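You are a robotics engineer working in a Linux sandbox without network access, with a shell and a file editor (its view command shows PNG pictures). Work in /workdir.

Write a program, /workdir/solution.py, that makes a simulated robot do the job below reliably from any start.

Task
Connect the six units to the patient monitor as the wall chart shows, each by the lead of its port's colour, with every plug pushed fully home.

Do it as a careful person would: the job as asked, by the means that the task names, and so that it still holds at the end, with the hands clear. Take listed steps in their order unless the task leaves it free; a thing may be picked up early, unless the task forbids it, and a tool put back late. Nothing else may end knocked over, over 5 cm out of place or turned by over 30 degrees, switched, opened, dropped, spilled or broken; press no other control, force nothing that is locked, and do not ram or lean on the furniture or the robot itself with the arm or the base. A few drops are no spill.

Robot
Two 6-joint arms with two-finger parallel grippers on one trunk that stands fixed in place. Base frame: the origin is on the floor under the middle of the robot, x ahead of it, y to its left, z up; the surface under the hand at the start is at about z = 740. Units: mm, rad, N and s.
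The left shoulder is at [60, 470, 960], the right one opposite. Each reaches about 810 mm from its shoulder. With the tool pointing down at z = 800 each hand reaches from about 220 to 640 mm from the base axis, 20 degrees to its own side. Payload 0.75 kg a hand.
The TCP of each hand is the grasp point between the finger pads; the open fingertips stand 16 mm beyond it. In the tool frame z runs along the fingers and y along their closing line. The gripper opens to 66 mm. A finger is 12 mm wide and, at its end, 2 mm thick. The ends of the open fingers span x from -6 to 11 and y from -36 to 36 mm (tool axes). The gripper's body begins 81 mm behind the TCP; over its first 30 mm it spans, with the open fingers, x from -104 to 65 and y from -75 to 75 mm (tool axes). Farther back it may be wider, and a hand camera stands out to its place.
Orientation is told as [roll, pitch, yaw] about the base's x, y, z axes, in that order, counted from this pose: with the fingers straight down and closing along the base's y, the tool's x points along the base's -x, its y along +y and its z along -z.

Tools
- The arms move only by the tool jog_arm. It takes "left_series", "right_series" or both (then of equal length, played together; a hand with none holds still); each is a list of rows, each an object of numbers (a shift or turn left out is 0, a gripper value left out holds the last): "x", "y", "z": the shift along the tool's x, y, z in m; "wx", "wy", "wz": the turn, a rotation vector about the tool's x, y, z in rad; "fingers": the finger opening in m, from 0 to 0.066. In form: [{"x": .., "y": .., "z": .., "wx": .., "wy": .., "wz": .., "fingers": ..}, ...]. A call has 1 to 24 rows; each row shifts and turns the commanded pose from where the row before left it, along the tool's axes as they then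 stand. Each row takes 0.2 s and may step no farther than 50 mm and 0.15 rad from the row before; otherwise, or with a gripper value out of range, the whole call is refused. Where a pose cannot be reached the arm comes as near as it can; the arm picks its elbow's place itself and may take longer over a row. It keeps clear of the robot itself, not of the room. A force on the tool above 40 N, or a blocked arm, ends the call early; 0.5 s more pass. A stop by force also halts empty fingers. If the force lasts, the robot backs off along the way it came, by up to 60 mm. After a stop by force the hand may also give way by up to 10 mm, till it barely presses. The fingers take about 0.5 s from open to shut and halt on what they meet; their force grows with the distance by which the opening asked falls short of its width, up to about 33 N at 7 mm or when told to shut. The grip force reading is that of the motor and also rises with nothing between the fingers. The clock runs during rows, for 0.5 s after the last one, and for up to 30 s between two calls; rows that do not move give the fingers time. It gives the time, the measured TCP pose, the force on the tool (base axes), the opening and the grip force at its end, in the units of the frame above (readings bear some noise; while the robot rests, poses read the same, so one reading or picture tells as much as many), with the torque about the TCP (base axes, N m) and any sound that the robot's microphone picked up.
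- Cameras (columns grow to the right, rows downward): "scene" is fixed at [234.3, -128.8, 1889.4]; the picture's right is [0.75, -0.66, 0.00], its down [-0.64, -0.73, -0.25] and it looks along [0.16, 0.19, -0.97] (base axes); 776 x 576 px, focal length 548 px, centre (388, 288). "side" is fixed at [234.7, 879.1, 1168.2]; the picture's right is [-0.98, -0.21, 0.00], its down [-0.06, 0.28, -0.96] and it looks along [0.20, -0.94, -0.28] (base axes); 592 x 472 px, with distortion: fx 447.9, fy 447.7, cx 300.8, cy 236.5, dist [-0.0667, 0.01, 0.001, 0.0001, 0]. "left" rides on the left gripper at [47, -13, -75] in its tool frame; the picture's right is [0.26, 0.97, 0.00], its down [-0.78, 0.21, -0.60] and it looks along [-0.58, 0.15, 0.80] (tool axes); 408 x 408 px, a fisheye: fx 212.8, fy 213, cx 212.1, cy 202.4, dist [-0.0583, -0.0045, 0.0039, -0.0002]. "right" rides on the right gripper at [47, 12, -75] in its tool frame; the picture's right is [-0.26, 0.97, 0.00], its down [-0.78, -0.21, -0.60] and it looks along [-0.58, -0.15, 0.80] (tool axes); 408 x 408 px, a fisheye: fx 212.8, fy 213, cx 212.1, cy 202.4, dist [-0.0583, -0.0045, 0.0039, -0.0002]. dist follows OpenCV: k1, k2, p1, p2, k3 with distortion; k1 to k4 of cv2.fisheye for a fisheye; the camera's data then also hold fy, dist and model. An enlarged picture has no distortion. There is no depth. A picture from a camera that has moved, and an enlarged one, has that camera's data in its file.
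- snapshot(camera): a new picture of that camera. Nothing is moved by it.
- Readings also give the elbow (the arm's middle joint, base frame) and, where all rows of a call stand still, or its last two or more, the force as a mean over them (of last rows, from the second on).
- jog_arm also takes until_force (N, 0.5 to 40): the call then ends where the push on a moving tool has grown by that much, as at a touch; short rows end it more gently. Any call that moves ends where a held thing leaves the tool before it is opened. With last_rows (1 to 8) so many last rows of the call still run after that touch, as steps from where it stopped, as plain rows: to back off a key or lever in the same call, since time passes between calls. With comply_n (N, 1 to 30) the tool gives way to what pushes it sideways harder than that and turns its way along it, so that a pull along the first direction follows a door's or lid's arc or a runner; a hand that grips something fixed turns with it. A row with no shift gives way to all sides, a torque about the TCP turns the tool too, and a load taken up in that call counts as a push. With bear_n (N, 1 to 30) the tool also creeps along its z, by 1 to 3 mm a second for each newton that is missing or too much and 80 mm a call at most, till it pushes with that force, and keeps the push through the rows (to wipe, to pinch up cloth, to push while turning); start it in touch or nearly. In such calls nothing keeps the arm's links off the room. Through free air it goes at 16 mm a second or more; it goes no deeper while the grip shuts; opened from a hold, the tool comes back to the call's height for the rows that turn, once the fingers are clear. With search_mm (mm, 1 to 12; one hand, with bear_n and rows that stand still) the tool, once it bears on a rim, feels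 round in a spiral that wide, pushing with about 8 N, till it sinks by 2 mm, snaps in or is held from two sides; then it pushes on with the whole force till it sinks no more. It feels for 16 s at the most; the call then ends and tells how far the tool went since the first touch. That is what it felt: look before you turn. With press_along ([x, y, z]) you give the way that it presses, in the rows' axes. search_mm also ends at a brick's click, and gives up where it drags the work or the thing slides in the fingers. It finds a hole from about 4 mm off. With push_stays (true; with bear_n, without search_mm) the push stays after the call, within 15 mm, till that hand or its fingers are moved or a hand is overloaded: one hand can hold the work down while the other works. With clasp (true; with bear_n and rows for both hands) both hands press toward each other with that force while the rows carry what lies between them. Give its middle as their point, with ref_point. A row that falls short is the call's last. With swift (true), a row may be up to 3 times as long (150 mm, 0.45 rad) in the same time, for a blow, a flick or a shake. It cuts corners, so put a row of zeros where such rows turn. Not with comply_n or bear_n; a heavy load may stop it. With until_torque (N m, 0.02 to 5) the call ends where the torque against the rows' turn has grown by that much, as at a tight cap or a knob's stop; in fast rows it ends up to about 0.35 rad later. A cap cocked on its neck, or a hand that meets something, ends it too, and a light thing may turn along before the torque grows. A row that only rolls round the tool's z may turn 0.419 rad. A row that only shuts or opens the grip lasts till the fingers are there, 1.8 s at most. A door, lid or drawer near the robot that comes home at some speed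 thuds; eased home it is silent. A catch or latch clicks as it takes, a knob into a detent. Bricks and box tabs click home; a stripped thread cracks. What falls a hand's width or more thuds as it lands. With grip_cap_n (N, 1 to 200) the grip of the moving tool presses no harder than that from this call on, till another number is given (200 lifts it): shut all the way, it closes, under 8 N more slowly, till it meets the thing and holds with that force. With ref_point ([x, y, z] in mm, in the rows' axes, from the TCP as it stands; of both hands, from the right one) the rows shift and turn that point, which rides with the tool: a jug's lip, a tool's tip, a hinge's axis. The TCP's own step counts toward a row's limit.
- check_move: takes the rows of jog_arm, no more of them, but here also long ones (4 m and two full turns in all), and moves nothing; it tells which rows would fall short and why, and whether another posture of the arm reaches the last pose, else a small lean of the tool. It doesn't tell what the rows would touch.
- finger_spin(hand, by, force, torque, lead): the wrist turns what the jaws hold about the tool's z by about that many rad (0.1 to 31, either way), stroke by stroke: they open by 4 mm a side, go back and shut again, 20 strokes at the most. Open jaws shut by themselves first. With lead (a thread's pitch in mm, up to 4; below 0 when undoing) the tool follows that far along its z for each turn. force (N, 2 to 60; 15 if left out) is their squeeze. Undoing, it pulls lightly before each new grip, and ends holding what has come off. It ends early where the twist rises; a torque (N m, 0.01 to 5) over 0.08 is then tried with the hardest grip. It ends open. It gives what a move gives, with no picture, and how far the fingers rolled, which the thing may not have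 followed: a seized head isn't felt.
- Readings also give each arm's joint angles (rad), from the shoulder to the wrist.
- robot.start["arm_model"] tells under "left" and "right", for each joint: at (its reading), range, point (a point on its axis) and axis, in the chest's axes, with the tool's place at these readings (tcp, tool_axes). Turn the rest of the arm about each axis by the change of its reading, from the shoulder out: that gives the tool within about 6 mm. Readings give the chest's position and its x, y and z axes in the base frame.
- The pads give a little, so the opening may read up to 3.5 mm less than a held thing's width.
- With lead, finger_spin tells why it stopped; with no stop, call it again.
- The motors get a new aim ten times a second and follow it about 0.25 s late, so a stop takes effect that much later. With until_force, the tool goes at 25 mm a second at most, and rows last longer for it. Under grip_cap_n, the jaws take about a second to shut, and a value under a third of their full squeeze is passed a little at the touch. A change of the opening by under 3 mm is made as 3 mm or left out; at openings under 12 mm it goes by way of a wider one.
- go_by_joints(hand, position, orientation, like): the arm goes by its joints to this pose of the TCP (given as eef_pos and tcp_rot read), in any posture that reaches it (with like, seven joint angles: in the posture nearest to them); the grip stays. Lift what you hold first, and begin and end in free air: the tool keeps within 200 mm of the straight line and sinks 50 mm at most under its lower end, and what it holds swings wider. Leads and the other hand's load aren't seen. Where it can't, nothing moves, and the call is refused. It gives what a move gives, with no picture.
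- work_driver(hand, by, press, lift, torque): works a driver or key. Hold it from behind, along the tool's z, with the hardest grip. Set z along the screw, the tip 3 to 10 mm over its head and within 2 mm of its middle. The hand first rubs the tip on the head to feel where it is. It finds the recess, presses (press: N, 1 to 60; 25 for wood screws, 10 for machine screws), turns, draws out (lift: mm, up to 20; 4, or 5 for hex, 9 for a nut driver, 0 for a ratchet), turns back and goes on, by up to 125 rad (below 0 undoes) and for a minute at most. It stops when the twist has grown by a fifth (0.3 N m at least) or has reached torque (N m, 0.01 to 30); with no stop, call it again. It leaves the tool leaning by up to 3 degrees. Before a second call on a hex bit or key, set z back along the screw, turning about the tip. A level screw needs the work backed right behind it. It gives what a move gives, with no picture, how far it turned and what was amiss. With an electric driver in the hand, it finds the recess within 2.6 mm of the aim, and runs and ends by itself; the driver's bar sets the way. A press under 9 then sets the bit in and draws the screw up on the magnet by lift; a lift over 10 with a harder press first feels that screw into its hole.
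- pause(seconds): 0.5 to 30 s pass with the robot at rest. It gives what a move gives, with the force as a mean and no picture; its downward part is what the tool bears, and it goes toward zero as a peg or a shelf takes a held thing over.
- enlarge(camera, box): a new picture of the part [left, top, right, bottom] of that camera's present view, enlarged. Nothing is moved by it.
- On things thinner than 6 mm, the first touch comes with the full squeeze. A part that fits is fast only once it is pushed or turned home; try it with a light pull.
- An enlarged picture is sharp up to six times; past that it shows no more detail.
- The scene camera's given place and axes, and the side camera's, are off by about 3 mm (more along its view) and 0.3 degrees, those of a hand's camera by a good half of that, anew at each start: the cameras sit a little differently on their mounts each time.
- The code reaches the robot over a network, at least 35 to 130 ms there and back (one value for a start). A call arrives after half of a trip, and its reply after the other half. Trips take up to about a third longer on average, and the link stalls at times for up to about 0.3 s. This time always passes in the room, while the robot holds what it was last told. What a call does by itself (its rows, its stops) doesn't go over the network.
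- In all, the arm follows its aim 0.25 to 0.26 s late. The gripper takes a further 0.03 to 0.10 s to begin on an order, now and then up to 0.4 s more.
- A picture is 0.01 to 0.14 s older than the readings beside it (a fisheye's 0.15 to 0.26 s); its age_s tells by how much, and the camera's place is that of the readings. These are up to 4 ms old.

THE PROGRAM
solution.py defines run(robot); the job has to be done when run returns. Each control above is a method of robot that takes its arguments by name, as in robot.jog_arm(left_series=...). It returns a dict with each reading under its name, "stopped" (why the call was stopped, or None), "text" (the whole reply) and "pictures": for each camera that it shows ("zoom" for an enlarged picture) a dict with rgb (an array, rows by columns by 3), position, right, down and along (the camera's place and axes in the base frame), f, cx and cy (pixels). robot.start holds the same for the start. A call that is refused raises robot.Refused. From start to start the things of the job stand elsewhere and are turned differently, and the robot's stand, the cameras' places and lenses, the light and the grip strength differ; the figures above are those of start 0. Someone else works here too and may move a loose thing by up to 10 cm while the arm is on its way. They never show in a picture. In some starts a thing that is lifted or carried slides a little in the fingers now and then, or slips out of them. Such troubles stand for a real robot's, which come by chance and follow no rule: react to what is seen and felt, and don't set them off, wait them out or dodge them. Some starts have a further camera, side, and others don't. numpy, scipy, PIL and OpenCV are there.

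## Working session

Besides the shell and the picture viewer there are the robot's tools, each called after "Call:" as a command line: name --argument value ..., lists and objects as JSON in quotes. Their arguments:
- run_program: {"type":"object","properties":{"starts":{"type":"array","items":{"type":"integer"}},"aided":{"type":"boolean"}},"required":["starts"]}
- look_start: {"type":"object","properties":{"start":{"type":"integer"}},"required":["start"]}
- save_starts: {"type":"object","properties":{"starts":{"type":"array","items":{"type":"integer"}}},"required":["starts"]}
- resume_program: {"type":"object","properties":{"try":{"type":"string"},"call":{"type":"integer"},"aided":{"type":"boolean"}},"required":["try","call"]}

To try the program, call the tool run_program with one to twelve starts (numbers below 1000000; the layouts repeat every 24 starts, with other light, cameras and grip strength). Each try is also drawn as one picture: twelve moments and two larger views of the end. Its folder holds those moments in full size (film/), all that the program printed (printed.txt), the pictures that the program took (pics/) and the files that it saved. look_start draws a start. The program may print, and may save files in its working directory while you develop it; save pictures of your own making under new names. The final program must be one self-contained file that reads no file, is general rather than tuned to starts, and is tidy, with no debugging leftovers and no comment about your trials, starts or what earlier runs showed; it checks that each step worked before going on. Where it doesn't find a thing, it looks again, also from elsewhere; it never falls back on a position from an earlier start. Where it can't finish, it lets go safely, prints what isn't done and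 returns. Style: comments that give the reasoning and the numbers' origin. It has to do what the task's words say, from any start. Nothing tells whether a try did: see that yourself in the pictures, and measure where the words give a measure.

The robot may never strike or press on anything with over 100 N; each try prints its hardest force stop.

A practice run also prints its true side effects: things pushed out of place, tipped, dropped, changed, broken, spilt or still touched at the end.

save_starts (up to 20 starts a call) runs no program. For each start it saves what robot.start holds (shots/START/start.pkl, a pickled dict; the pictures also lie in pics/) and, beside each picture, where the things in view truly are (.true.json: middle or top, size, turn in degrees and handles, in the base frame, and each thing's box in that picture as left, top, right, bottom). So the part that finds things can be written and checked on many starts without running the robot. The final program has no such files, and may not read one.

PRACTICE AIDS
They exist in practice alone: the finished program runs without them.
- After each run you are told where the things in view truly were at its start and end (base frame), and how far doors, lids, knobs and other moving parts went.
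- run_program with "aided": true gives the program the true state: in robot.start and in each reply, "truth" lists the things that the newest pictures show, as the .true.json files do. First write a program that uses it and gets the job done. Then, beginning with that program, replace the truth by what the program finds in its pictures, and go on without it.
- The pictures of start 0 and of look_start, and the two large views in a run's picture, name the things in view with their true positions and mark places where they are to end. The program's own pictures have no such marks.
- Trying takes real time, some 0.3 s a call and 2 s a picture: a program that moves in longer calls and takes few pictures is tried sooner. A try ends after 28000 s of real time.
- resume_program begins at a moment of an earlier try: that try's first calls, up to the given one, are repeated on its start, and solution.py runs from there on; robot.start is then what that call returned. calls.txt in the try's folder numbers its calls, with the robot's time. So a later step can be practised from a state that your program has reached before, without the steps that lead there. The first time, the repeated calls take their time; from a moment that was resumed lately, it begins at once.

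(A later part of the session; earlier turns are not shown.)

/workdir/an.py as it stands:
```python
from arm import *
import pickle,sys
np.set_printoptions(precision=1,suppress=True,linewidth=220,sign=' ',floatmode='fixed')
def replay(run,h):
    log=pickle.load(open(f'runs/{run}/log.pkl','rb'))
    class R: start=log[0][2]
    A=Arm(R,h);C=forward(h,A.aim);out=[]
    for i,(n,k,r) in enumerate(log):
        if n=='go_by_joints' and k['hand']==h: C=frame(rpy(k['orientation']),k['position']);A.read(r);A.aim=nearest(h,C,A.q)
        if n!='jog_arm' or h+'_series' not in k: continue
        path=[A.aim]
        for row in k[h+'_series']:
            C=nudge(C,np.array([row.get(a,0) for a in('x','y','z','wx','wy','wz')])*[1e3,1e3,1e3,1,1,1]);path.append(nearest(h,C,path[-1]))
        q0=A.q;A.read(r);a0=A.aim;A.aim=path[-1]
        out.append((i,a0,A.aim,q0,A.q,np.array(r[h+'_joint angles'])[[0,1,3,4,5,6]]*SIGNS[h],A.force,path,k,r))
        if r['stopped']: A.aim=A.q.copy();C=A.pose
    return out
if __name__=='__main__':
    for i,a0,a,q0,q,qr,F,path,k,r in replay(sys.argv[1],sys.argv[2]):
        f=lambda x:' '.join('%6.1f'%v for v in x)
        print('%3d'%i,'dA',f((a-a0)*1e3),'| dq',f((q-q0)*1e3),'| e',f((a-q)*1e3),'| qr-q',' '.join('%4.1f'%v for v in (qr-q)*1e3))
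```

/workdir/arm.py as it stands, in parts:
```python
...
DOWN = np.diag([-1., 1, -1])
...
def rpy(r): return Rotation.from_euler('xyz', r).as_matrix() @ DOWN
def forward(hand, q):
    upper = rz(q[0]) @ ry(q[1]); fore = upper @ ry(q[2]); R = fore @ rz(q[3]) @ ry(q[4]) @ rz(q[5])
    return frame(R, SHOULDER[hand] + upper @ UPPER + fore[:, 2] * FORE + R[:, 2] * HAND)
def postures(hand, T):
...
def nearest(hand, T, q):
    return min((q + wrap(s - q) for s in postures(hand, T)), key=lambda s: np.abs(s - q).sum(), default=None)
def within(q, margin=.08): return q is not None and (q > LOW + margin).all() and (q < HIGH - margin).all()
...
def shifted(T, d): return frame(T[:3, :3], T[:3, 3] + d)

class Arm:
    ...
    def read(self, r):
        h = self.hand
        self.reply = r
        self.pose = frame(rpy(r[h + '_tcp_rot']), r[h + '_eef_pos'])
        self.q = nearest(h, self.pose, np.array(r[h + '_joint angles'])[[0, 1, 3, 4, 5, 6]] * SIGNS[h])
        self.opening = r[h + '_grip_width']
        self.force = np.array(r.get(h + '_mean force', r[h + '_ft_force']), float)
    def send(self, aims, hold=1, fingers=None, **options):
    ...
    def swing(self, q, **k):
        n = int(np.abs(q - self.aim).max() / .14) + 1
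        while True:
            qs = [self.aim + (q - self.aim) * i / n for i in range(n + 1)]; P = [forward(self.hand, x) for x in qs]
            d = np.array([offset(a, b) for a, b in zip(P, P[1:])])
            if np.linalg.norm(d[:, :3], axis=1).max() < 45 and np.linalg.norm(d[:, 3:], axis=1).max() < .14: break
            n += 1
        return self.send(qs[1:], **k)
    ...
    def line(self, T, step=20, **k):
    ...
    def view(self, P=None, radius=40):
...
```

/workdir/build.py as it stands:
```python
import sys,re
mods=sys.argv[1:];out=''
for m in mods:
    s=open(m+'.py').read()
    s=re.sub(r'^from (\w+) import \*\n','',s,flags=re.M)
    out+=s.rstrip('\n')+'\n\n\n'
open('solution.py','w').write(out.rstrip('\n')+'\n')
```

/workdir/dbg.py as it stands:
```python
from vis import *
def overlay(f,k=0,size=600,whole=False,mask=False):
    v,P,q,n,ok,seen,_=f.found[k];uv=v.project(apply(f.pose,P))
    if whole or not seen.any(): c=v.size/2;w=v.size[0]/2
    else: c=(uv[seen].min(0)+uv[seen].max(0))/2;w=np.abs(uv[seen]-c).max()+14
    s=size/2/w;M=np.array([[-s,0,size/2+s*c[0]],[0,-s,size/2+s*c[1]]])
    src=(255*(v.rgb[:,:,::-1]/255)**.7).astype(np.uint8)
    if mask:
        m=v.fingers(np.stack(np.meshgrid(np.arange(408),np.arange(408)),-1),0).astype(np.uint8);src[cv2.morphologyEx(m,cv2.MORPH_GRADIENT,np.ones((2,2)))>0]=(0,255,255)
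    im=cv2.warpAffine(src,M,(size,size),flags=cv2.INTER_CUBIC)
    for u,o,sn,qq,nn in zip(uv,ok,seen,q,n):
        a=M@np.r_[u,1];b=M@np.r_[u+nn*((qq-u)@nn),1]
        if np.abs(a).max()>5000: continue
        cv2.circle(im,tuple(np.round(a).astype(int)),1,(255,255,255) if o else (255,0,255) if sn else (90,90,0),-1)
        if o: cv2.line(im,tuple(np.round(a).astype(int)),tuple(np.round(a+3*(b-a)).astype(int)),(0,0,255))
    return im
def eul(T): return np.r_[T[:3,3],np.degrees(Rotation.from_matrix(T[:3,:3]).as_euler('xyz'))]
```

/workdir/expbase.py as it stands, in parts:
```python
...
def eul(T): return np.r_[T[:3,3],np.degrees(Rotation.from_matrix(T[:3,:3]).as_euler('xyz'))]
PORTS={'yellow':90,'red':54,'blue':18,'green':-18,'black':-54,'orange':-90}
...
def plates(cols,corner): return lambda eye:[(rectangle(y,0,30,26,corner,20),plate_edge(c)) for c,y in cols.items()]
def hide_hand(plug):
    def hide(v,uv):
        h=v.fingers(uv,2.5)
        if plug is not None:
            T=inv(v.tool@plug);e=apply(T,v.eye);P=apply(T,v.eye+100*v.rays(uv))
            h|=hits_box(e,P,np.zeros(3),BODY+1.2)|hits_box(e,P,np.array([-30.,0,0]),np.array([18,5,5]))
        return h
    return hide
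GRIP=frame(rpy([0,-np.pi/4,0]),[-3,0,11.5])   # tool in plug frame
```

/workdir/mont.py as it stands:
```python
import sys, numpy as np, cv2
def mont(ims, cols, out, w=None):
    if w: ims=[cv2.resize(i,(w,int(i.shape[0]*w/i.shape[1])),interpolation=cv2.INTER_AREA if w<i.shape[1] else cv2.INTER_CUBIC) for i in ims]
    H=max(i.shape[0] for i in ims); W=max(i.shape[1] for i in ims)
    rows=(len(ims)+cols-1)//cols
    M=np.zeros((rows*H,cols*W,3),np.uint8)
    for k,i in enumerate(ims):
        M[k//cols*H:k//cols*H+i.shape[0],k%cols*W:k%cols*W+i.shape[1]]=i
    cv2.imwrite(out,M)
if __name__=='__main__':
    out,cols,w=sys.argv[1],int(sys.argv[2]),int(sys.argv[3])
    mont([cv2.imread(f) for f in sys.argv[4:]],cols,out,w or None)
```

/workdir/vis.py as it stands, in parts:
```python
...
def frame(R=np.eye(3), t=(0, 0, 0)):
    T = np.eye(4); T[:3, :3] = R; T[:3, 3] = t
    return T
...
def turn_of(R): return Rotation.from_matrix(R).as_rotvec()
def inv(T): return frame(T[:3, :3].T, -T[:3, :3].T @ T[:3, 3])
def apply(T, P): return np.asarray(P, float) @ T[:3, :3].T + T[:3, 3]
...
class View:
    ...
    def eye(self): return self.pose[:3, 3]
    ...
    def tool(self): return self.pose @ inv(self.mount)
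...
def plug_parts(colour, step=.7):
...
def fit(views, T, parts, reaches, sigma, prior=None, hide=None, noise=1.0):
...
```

```bash
cd /workdir && cat > t6.py <<'EOF'
from an import *
for run,h,rng in(('010_start0','left',list(range(7,22))+list(range(27,42))+list(range(47,62))),):
  for i,a0,a,q0,q,qr,F,path,k,r in replay(run,h):
    if i not in rng: continue
    f=lambda x:' '.join('%6.1f'%v for v in x)
    C=forward(h,a);T=frame(rpy(r[h+'_tcp_rot']),r[h+'_eef_pos'])
    print(i,'e',f((a-qr)*1e3),'| pos',f(T[:3,3]-C[:3,3]),'rot',f(1e3*turn_of(T[:3,:3]@C[:3,:3].T)),'| fk(qr)',f(forward(h,qr)[:3,3]-T[:3,3]),'F',f(F),r['time'])
EOF
python3 t6.py
```

```text
7 e   -0.3  -32.9   -1.3    2.3   -1.9  -11.6 | pos   -0.8    3.0  -16.7 rot   38.4   14.1   -2.4 | fk(qr)   -0.2   -0.3   -0.7 F    4.3  -10.2   -3.6 10.4
8 e    4.7  -27.9   -6.3    4.3    3.1    2.4 | pos   -3.5    1.3  -16.4 rot   24.5   17.0   -2.3 | fk(qr)   -0.5    0.0   -0.4 F    1.5   -5.0   -2.1 11.4
9 e    2.7  -22.9  -11.3    7.3    8.1    0.4 | pos   -4.3    1.9  -15.9 rot   20.2   20.0   -3.3 | fk(qr)    0.2    0.2   -0.3 F    0.9   -3.0   -3.5 12.3
10 e    3.7  -15.9   -9.3    7.3   -0.9    3.4 | pos   -4.0    2.8  -12.5 rot   18.9   16.1    2.4 | fk(qr)    0.2   -0.2    0.6 F   -2.3    5.9   -0.4 13.3
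11 e    3.7  -10.9  -14.3    0.3    3.1    7.4 | pos   -4.1    3.0  -10.8 rot   17.5   11.0    0.1 | fk(qr)    0.4   -0.4    0.6 F   -2.6    5.7    0.3 14.1
12 e    1.7   -5.9  -19.3    5.3    8.1    3.4 | pos   -4.2    3.3   -9.8 rot   15.2   13.8   -1.9 | fk(qr)    0.2    0.2   -0.1 F   -3.9    6.3    0.2 15.2
13 e    4.7   -7.9  -12.3    8.3    0.1    3.4 | pos   -4.6    2.2   -8.9 rot   12.8   13.6    1.1 | fk(qr)    0.0    0.1    0.0 F   -3.7    7.9    0.7 16.1
14 e    2.7   -5.9  -15.3    8.3    4.1    2.4 | pos   -4.5    2.6   -8.7 rot   11.1   15.2    0.7 | fk(qr)    0.3    0.3   -0.2 F   -3.0    7.4    1.9 17.1
15 e    2.7   -6.9  -15.3    6.3    9.1    2.4 | pos   -3.8    2.1   -8.9 rot    7.9   13.8   -3.0 | fk(qr)   -0.3   -0.2   -0.4 F   -3.9    7.9    0.8 17.9
16 e    3.7   -4.9  -17.3    2.3    5.1    4.4 | pos   -4.2    2.3   -8.4 rot   10.8   12.6   -2.6 | fk(qr)    0.0    0.3   -0.0 F   -4.3    7.9    0.9 18.9
17 e    1.7   -3.9  -17.3    4.3    7.1    3.4 | pos   -3.7    2.7   -8.4 rot   10.0   12.4   -2.7 | fk(qr)    0.1    0.2    0.3 F   -4.8    8.8    1.6 20.0
18 e    3.7   -3.9  -17.3    6.3    8.1    3.4 | pos   -4.2    2.2   -7.9 rot    7.9   14.2   -2.3 | fk(qr)   -0.5   -0.2   -0.5 F   -4.0    7.7    0.9 21.0
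19 e    2.7   -5.9  -16.3    1.3    6.1    3.4 | pos   -3.4    2.4   -8.5 rot   10.6   10.9   -3.9 | fk(qr)   -0.3    0.1   -0.1 F   -3.2    5.6    1.6 22.1
20 e    0.7   -3.9  -18.3    2.3    8.1    5.4 | pos   -3.4    2.5   -8.1 rot    7.7   10.7   -2.1 | fk(qr)    0.3    0.7   -0.2 F   -3.1    5.8    2.7 23.1
21 e    0.7   -6.9  -11.3   11.3    1.1   -7.6 | pos   -3.6    2.5   -8.1 rot   15.4   15.3   -2.8 | fk(qr)    0.4    0.6   -0.4 F   -3.7    7.9    1.2 24.1
27 e   -4.3  -20.3    3.9   38.2    0.0  -39.4 | pos    0.6    1.4   -5.8 rot    7.5   15.9    4.8 | fk(qr)   -0.3    0.4   -0.7 F    6.8   -4.0   -1.3 32.9
28 e   -0.3  -15.3   -1.1    8.2    3.0  -20.4 | pos   -1.1    0.7   -5.4 rot   10.8   14.1   -6.7 | fk(qr)   -0.5   -0.5   -0.8 F    3.7   -1.7   -0.5 34.3
29 e    2.7   -8.3   -6.1  102.2    5.0 -105.4 | pos   -4.2    0.2   -6.7 rot    9.6   22.9   -5.8 | fk(qr)   -0.3    0.2   -0.0 F   -0.6    0.4   -0.7 35.1
30 e    0.7   -3.3   -8.1  109.2    8.0 -113.4 | pos   -5.1    0.5   -5.9 rot    6.3   22.9   -6.5 | fk(qr)    0.0    0.3    0.1 F   -5.2    1.1    0.3 36.2
31 e    1.7   -1.3  -11.1   60.2    6.0  -55.4 | pos   -4.9    0.7   -5.3 rot    2.4   19.8   -1.2 | fk(qr)   -0.4    0.0   -0.1 F   -4.9    1.4    1.3 37.0
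32 e   -0.3   -3.3  -11.1    7.2    4.0  -12.4 | pos   -4.7    1.2   -5.4 rot    7.0   15.2   -6.5 | fk(qr)    0.4    0.0    0.1 F   -6.0    2.6    1.0 38.1
33 e   -0.3   -2.3  -10.1   30.2    7.0  -33.4 | pos   -4.9    1.0   -5.5 rot    6.1   17.5   -6.1 | fk(qr)    0.3   -0.2    0.4 F   -5.9    2.6    0.5 39.1
34 e   -0.3   -2.3  -10.1   24.2    2.0  -35.4 | pos   -4.1    1.6   -5.3 rot   12.6   13.0   -9.2 | fk(qr)    0.1   -0.0    0.5 F   -6.2    2.1    1.2 40.2
35 e   -4.3   -0.3  -12.1   36.2    5.0  -46.4 | pos   -4.7    2.6   -5.5 rot   11.0   16.2   -4.4 | fk(qr)    0.1    0.2    0.4 F   -6.0    3.1    1.9 41.1
36 e   -2.3   -2.3  -10.1   47.2    5.0  -47.4 | pos   -4.5    1.5   -5.5 rot    4.6   19.6   -1.6 | fk(qr)    0.1    0.5    0.1 F   -5.5    3.6    0.7 42.2
37 e   -0.3   -2.3  -12.1   46.2    7.0  -45.4 | pos   -5.3    0.6   -5.4 rot    3.5   19.9   -5.1 | fk(qr)   -0.2    0.6   -0.7 F   -6.3    1.8    1.6 43.2
38 e   -0.3   -1.3  -12.1  -19.8    8.0   12.6 | pos   -4.6    0.3   -5.1 rot    4.7   13.6   -9.2 | fk(qr)    0.1   -0.2    0.4 F   -4.4    1.7    2.1 44.2
39 e    0.7   -1.3  -13.1   22.2   10.0  -34.4 | pos   -5.3    0.4   -5.9 rot   10.2   17.4  -13.1 | fk(qr)   -0.5   -0.2   -0.0 F   -5.4    2.6    1.4 45.2
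40 e   -1.3   -3.3   -9.1   39.2   10.0  -41.4 | pos   -4.8    0.9   -5.5 rot    1.5   20.4   -3.4 | fk(qr)    0.1   -0.3   -0.2 F   -6.2    3.0   -0.4 46.3
41 e    0.7   -4.3  -11.1   -7.8    5.0    4.6 | pos   -4.3    0.6   -5.5 rot    4.8   14.5   -5.3 | fk(qr)   -0.1   -0.2   -0.0 F   -5.5    2.4    0.8 47.3
47 e   -2.4  -23.3    6.5   -1.4   -1.9   -9.7 | pos    0.9    0.5   -4.7 rot   19.4   13.3   -3.6 | fk(qr)    0.0   -0.3   -0.2 F    4.2   -7.4   -2.6 55.9
48 e    2.6  -18.3    1.5    3.6    3.1   -4.7 | pos   -1.3   -0.3   -5.1 rot   11.7   13.0   -3.6 | fk(qr)    0.0   -0.3   -0.2 F    3.0   -5.2   -2.4 56.9
49 e    3.6  -13.3   -3.5    3.6    1.1   -1.7 | pos   -2.1    1.0   -4.2 rot   12.6   10.2   -3.0 | fk(qr)   -0.1   -0.4   -0.2 F   -1.1    1.7   -1.4 57.8
50 e    5.6   -6.3   -8.5    4.6    6.1    1.3 | pos   -3.4    0.9   -4.2 rot    7.3   10.5   -3.7 | fk(qr)    0.4   -0.4    0.2 F   -2.7    2.9   -1.0 58.8
51 e    3.6   -1.3  -11.5    2.6    6.1    1.3 | pos   -2.7    2.2   -3.2 rot    5.5    6.3   -3.2 | fk(qr)    0.0   -0.6    0.3 F   -3.9    6.0    1.0 59.6
52 e    3.6   -8.3   -9.5    2.6    4.1   -0.7 | pos   -2.4    2.0   -4.0 rot   11.8    9.0   -1.8 | fk(qr)   -0.4   -0.3   -0.3 F   -3.8    5.2    0.8 60.7
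53 e    3.6   -3.3  -11.5    3.6    9.1    1.3 | pos   -2.8    1.6   -3.8 rot    4.0    8.5   -2.1 | fk(qr)    0.0   -0.4   -0.0 F   -3.7    5.2    0.6 61.5
54 e    2.6   -5.3   -7.5    5.6    3.1   -2.7 | pos   -2.9    0.8   -3.1 rot    7.0   10.7   -4.0 | fk(qr)    0.2    0.4   -0.2 F   -5.0    6.0    0.4 62.5
55 e    6.6   -0.3  -12.5    3.6    7.1    0.3 | pos   -3.1    1.0   -3.2 rot    3.8    8.3   -4.3 | fk(qr)   -0.4   -0.1    0.3 F   -3.7    5.9    0.6 63.3
56 e    6.6   -2.3  -12.5    5.6    9.1    2.3 | pos   -3.8    0.8   -3.8 rot    2.8    8.0   -5.8 | fk(qr)    0.1   -0.2   -0.1 F   -3.9    5.7    0.7 64.3
57 e    4.6   -7.3   -9.5    3.6    4.1    1.3 | pos   -3.1    1.3   -4.1 rot    9.9    9.1   -3.9 | fk(qr)    0.0   -0.1    0.0 F   -3.9    5.5    0.9 65.4
58 e    1.6   -5.3  -11.5    5.6    6.1   -2.7 | pos   -3.3    1.9   -4.0 rot    8.6   13.4   -0.1 | fk(qr)    0.3    0.2   -0.2 F   -3.1    2.0   -0.3 66.4
59 e    3.6   -3.3  -12.5    7.6    8.1   -1.7 | pos   -3.6    1.5   -4.2 rot    4.9   11.8   -1.7 | fk(qr)   -0.2   -0.0   -0.0 F   -3.8    4.9   -0.8 67.4
60 e    3.6   -6.3  -10.5    4.6    4.1    0.3 | pos   -3.2    1.6   -3.9 rot    8.8   10.2   -2.4 | fk(qr)   -0.0    0.1   -0.1 F   -4.0    5.5    1.0 68.5
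61 e    5.6   -4.3  -12.5    6.6    6.1    2.3 | pos   -4.1    1.3   -4.1 rot    5.7   10.0   -2.5 | fk(qr)    0.1    0.0   -0.1 F   -3.5    4.8    0.3 69.5
```

```bash
cd /workdir && cat > t7.py <<'EOF'
from an import *
import matplotlib;matplotlib.use('Agg');import matplotlib.pyplot as plt
def jac(h,q):
    T=forward(h,q);J=[]
    for d in np.eye(6)*1e-5:
        U=forward(h,q+d);J.append(np.r_[(U[:3,3]-T[:3,3])/1e3,turn_of(U[:3,:3]@T[:3,:3].T)]/1e-5)
    return np.array(J).T
fig,ax=plt.subplots(4,6,figsize=(20,12))
for row,(run,h) in enumerate((('010_start0','left'),('010_start0','right'),('010_start5','left'),('010_start5','right'))):
  E=[];Tq=[]
  for i,a0,a,q0,q,qr,F,path,k,r in replay(run,h):
    E.append(a-qr);Tq.append(jac(h,qr).T@np.r_[r[h+'_ft_force'],r[h+'_ft_torque']])
  E=np.array(E)*1e3;Tq=np.array(Tq)
  for j in range(6):
    for g in range(3): ax[row,j].plot(E[g*20:g*20+20,j],Tq[g*20:g*20+20,j],'.')
    ax[row,j].grid();ax[row,j].set_xlim(-40,20)
plt.tight_layout();plt.savefig('v/a.png',dpi=80)
EOF
python3 t7.py
```

```text
Traceback (most recent call last):
  File "/workdir/t7.py", line 2, in <module>
    import matplotlib;matplotlib.use('Agg');import matplotlib.pyplot as plt
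    ^^^^^^^^^^^^^^^^^
ModuleNotFoundError: No module named 'matplotlib'
```

View /workdir/v/a.png

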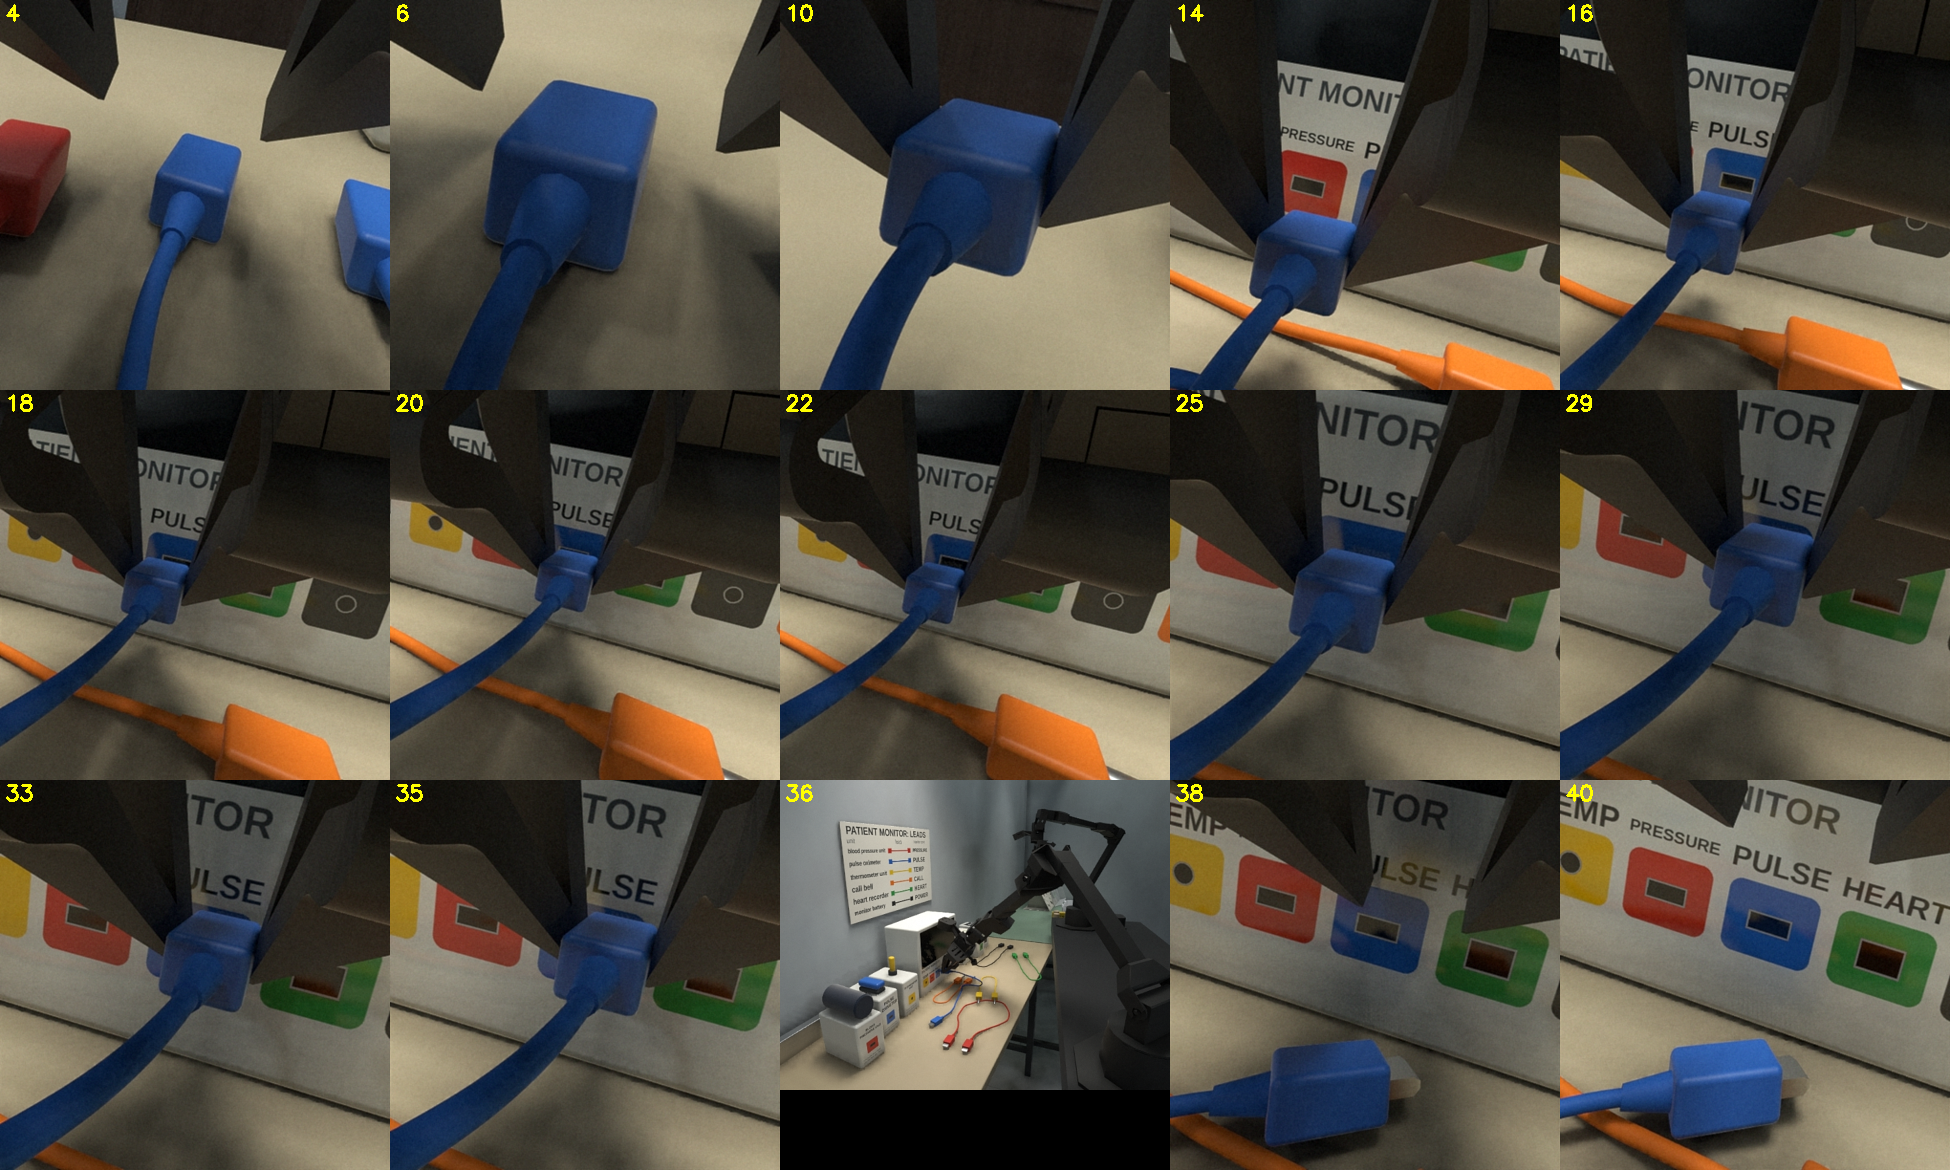

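```bash
cd /workdir && cat > plot.py <<'EOF'
import cv2,numpy as np
COL=[(200,0,0),(0,140,0),(0,0,220),(0,150,220),(160,0,160),(120,120,0),(0,0,0),(128,128,128)]
def panel(series,xl=None,yl=None,w=300,h=220,title='',lines=False):
    im=np.full((h,w,3),255,np.uint8);X=np.concatenate([s[0] for s in series]);Y=np.concatenate([s[1] for s in series])
    xl=xl or (X.min(),X.max()+1e-9);yl=yl or (Y.min(),Y.max()+1e-9)
    px=lambda x:int(35+(x-xl[0])/(xl[1]-xl[0])*(w-45));py=lambda y:int(h-20-(y-yl[0])/(yl[1]-yl[0])*(h-35))
    def ticks(a,b):
        s=10**np.floor(np.log10((b-a)/2.5));s*=1 if (b-a)/s<7 else 2 if (b-a)/s<14 else 5
        return np.arange(np.ceil(a/s),np.floor(b/s)+1)*s
    for t in ticks(*xl): cv2.line(im,(px(t),15),(px(t),h-20),(215,)*3);cv2.putText(im,'%g'%t,(px(t)-8,h-6),0,.35,(0,0,0))
    for t in ticks(*yl): cv2.line(im,(35,py(t)),(w-10,py(t)),(215,)*3);cv2.putText(im,'%g'%round(t,6),(2,py(t)+4),0,.35,(0,0,0))
    for k,(x,y) in enumerate(series):
        P=[(px(a),py(b)) for a,b in zip(x,y)]
        for p in P: cv2.circle(im,p,2,COL[k%8],-1)
        if lines: cv2.polylines(im,[np.array(P)],False,COL[k%8])
    cv2.putText(im,title,(40,11),0,.4,(0,0,0));return im
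EOF
cat > t7.py <<'EOF'
from an import *
from plot import *
from mont import mont
def jac(h,q):
    T=forward(h,q);J=[]
    for d in np.eye(6)*1e-5:
        U=forward(h,q+d);J.append(np.r_[(U[:3,3]-T[:3,3])/1e3,turn_of(U[:3,:3]@T[:3,:3].T)]/1e-5)
    return np.array(J).T
if __name__=='__main__':
 ims=[]
 for row,(run,h) in enumerate((('010_start0','left'),('010_start0','right'),('010_start5','left'),('010_start5','right'))):
  E=[];Tq=[]
  for i,a0,a,q0,q,qr,F,path,k,r in replay(run,h):
    E.append(a-qr);Tq.append(jac(h,qr).T@np.r_[r[h+'_ft_force'],r[h+'_ft_torque']])
  E=np.array(E)*1e3;Tq=np.array(Tq)
  for j in range(6): ims.append(panel([(E[g*20:g*20+20,j],Tq[g*20:g*20+20,j]) for g in range(3)],(-40,20),title=f'{run} {h} {j}'))
 mont(ims,6,'v/a.png')
EOF
python3 t7.py
```

```text
(no output)
```

View /workdir/v/a.png

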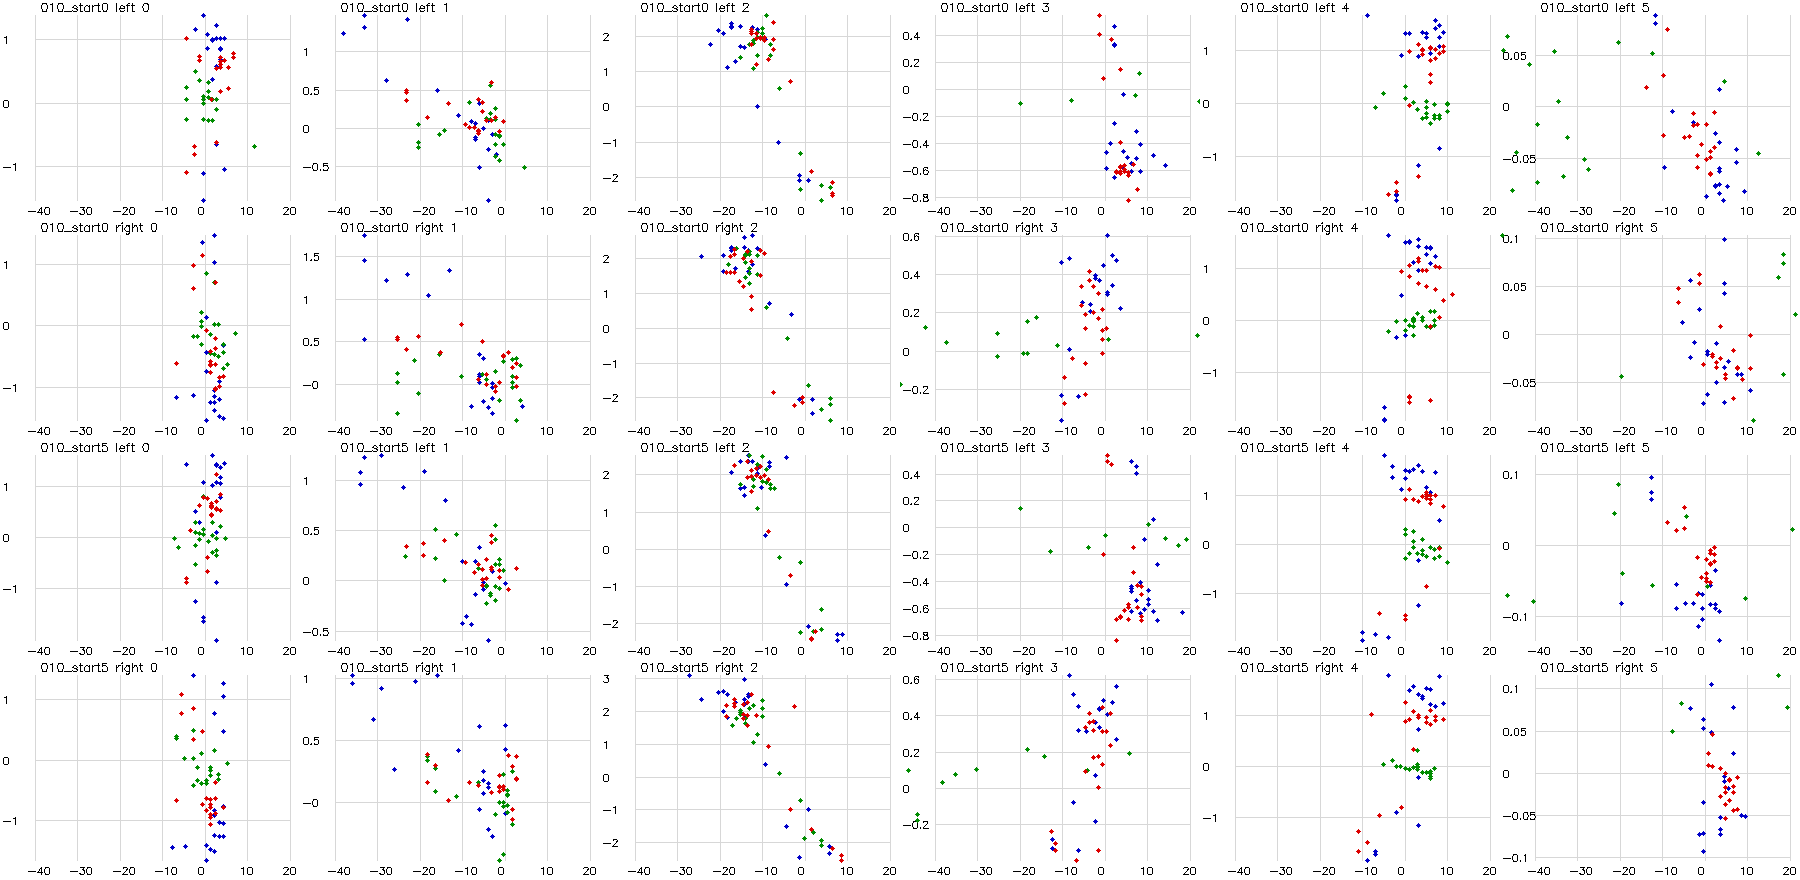

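```bash
cd /workdir
cat > t8.py <<'EOF'
from dbg import *
from expbase import *
from mont import mont
log=pickle.load(open('runs/009_start0/log.pkl','rb'))
class R: start=log[0][2]
A=Arm(R,'left');V=lambda i,o:View(log[i][2]['pictures']['zoom'],A.mount,o)
def fromeul(e): return frame(Rotation.from_euler('xyz',np.radians(e[3:])).as_matrix(),e[:3])
ims=[]
f=fit([V(6,36)],fromeul([462.6,334.52,742.47,0.85,-0.26,65.84]),plug_parts('blue'),(1,.5,.4),[3,3,3,.03,.03,.03],hide=hide_hand(None));ims.append(overlay(f,size=600,mask=True))
H=inv(GRIP)@fromeul([0.51,-0.51,-1.54,0.29,0.06,-0.22])
v=V(10,17);f=fit([v],v.tool@H,plug_parts('blue'),(3,2,1.3,.8,.5,.4),[2,2,2,.03,.06,.03]);ims.append(overlay(f,size=600,mask=True));print(eul(GRIP@inv(v.tool)@f.pose))
H=inv(v.tool)@f.pose
for i,e in((18,[536.58,19.21,777.55,-0.08,1.3,-16.18]),(20,[533.58,21.59,779.72,0.45,2.06,-14.62]),(22,[533.44,21.79,780.1,0.6,2.1,-14.13]),(40,[533.44,21.79,780.1,0.6,2.1,-14.13])):
    v=V(i,17 if i<40 else 30);f=fit([v],fromeul(e),plates(PORTS,4.5),(4,2.5,1.5,1,.5,.5),[10,10,10,.1,.1,.1],hide=hide_hand(H if i<40 else None));ims.append(overlay(f,size=600,mask=True,whole=True));print(f.hits,f.seen,eul(f.pose))
mont(ims,3,'v/a.png')
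EOF
python3 t8.py
```

```text
[ 1.82 -0.64 -1.76  0.46 -0.76 -0.13]
78 82 [534.6   20.43 778.85   0.52   7.8  -14.55]
96 96 [531.64  22.45 780.25   0.84  -1.   -13.61]
57 65 [534.38  18.91 779.59   1.29   3.86 -12.29]
293 293 [533.85  21.88 781.55   0.91  -1.01 -13.51]
```

View /workdir/v/a.png

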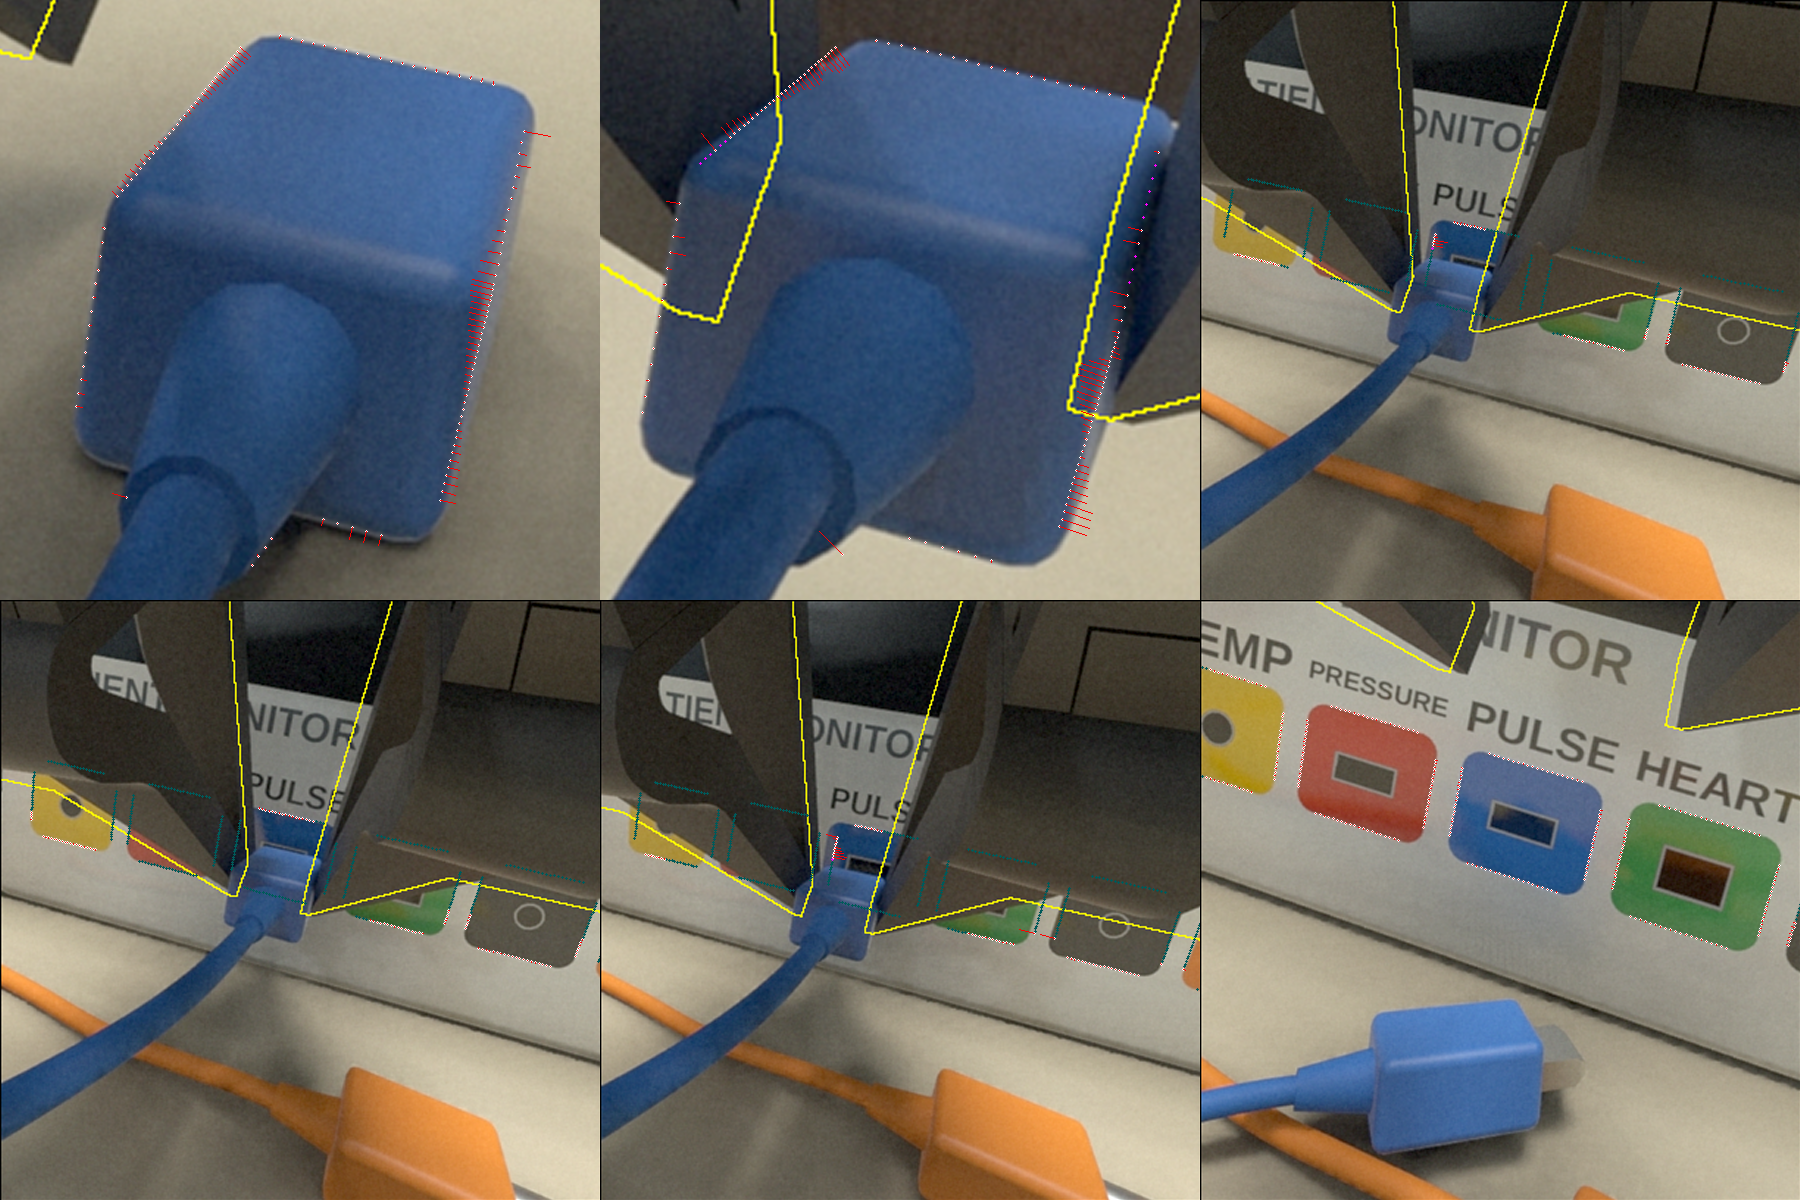

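```bash
cd /workdir && ls shots/0 shots/0/pics; python3 -c "
import json
d=json.load(open('shots/0/pics/000_left.true.json'));print(json.dumps(d)[:2500])
print(open('shots/0/pics/000_left.json').read())"
```

```text
shots/0:
pics
start.pkl

shots/0/pics:
000_left.json
000_left.png
000_left.true.json
000_right.json
000_right.png
000_right.true.json
000_scene.json
000_scene.png
000_scene.true.json
000_side.json
000_side.png
000_side.true.json
{"time_s": 0.0, "things": [{"name": "red lead", "centre": [367.0, 210.0, 743.0], "corners": [[369.0, 319.0, 747.0], [318.0, 136.0, 742.0], [395.0, 139.0, 742.0], [414.0, 313.0, 747.0]], "top_z": 747.0, "box": [161, 96, 251, 162]}, {"name": "red plug", "centre": [372.0, 341.0, 747.0], "size": [18.0, 14.0, 49.0], "yaw": -7.0, "tilt": 90, "foot_top_z": [740.0, 754.0], "box": [251, 143, 270, 156]}, {"name": "red plug", "centre": [417.0, 335.0, 747.0], "size": [18.0, 14.0, 49.0], "yaw": -7.0, "tilt": 90, "foot_top_z": [740.0, 754.0], "box": [241, 160, 261, 173]}, {"name": "blue lead", "centre": [457.0, 209.0, 744.0], "corners": [[454.0, 318.0, 747.0], [424.0, 127.0, 743.0], [459.0, 121.0, 746.0], [497.0, 302.0, 747.0]], "top_z": 747.0, "box": [152, 142, 238, 192]}, {"name": "blue plug", "centre": [462.0, 339.0, 747.0], "size": [18.0, 14.0, 49.0], "yaw": -21.0, "tilt": 90, "foot_top_z": [740.0, 754.0], "box": [237, 176, 255, 190]}, {"name": "blue plug", "centre": [505.0, 323.0, 747.0], "size": [18.0, 14.0, 49.0], "yaw": -21.0, "tilt": 90, "foot_top_z": [740.0, 754.0], "box": [225, 190, 241, 202]}, {"name": "yellow lead", "centre": [385.0, 20.0, 743.0], "corners": [[353.0, 84.0, 747.0], [375.0, -34.0, 742.0], [407.0, -32.0, 742.0], [399.0, 90.0, 747.0]], "top_z": 747.0, "box": [92, 102, 148, 139]}, {"name": "yellow plug", "centre": [348.0,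 116.0, 747.0], "size": [18.0, 14.0, 70.0], "yaw": 8.0, "tilt": 90, "foot_top_z": [740.0, 754.0], "box": [145, 104, 179, 118]}, {"name": "yellow plug", "centre": [394.0, 123.0, 747.0], "size": [18.0, 14.0, 70.0], "yaw": 8.0, "tilt": 90, "foot_top_z": [740.0, 754.0], "box": [144, 125, 177, 138]}, {"name": "orange lead", "centre": [486.0, 119.0, 743.0], "corners": [[447.0, 59.0, 747.0], [491.0, 48.0, 747.0], [515.0, 165.0, 742.0], [482.0, 172.0, 742.0]], "top_z": 747.0, "box": [137, 153, 176, 185]}, {"name": "orange plug", "centre": [439.0, 27.0, 747.0], "size": [18.0, 14.0, 70.0], "yaw": 166.0, "tilt": 90, "foot_top_z": [740.0, 754.0], "box": [104, 134, 126, 145]}, {"name": "orange plug", "centre": [483.0, 16.0, 747.0], "size": [18.0, 14.0, 70.0], "yaw": 166.0, "tilt": 90, "foot_top_z": [740.0, 754.0]}, {"name": "green lead", "centre": [263.0, -135.0, 743.0], "corners": [[222.0, -56.0, 742.0], [274.0, -240.0, 747.0], [318.0, -225.0, 747.0], [248.0, -43.0, 742.0]], "top_z": 747.0, "box": [35, 41, 114, 93]}, {"name": "green plug", "centre": [282.0, -263.0, 747.0], "size": [18.0, 14.0, 53.0], "yaw": -161.0, "tilt": 90, "foot_top_z":
{"position": [253.4, 173.6, 1178.6], "right": [-0.2531, 0.9674, 0.0133], "down": [0.7819, 0.1965, 0.5917], "along": [0.5697, 0.1601, -0.8061], "f": 212.8, "cx": 212.1, "cy": 202.4, "fy": 213.0, "dist": [-0.0583, -0.0045, 0.0039, -0.0002], "model": "fisheye", "age_s": 0.218}
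```

```bash
cd /workdir && cat > e3.py <<'EOF'
from expbase import *
PTS=np.array([[x,y,z] for x in(-111,65) for y in(-80,80) for z in(-81,-120)]+[[0,35,16],[0,-35,16],[0,0,-200]],float)
def safe(h,a,b):
    for s in np.linspace(0,1,25):
        P=apply(forward(h,a+(b-a)*s),PTS)
        if (P[:,2]<815).any() or ((P[:,0]>450)&(P[:,2]<1000)).any() or ((P[:,0]<240)&(P[:,2]<880)).any() or P[:,0].max()>560: return False
    return True
def main(robot):
    rng=np.random.default_rng(2)
    arms={h:Arm(robot,h) for h in('left','right')}
    for h,s in(('left',1),('right',-1)):
        A=arms[h];T=frame(DOWN,[250,s*480,1100]);q=nearest(h,T,A.q)
        A.read(robot.go_by_joints(hand=h,position=[250,s*480,1100],orientation=[0,0,0]));A.aim=q
    for h,s in(('left',1),('right',-1)):
        A=arms[h];home=A.aim.copy();Q=[]
        while len(Q)<45:
            p=np.array([rng.uniform(260,430),s*rng.uniform(-60,520),rng.uniform(830,980)])
            tgt=np.array([480,s*rng.uniform(0,150)]) if rng.random()<.6 else np.array([400,s*rng.uniform(-300,400)])
            yaw=np.arctan2(*(tgt-p[:2])[::-1])+rng.normal()*.3
            for q in postures(h,frame(rpy([rng.normal()*.1,-rng.uniform(.1,.85),yaw]),p)):
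                if within(q,.15) and safe(h,q,q) and rng.random()<.7: Q.append(q)
        while Q:
            Q.sort(key=lambda q:np.abs(q-A.aim).max());k=next((i for i,q in enumerate(Q) if safe(h,A.aim,q)),None)
            if k is None: break
            A.swing(Q.pop(k),hold=2);A.view()
        print(len(Q),safe(h,A.aim,home))
        if not safe(h,A.aim,home): A.line(shifted(A.pose,[-30,0,120]))
        A.swing(home)
EOF
python3 build.py vis arm expbase e3
```

```text
(no output)
```

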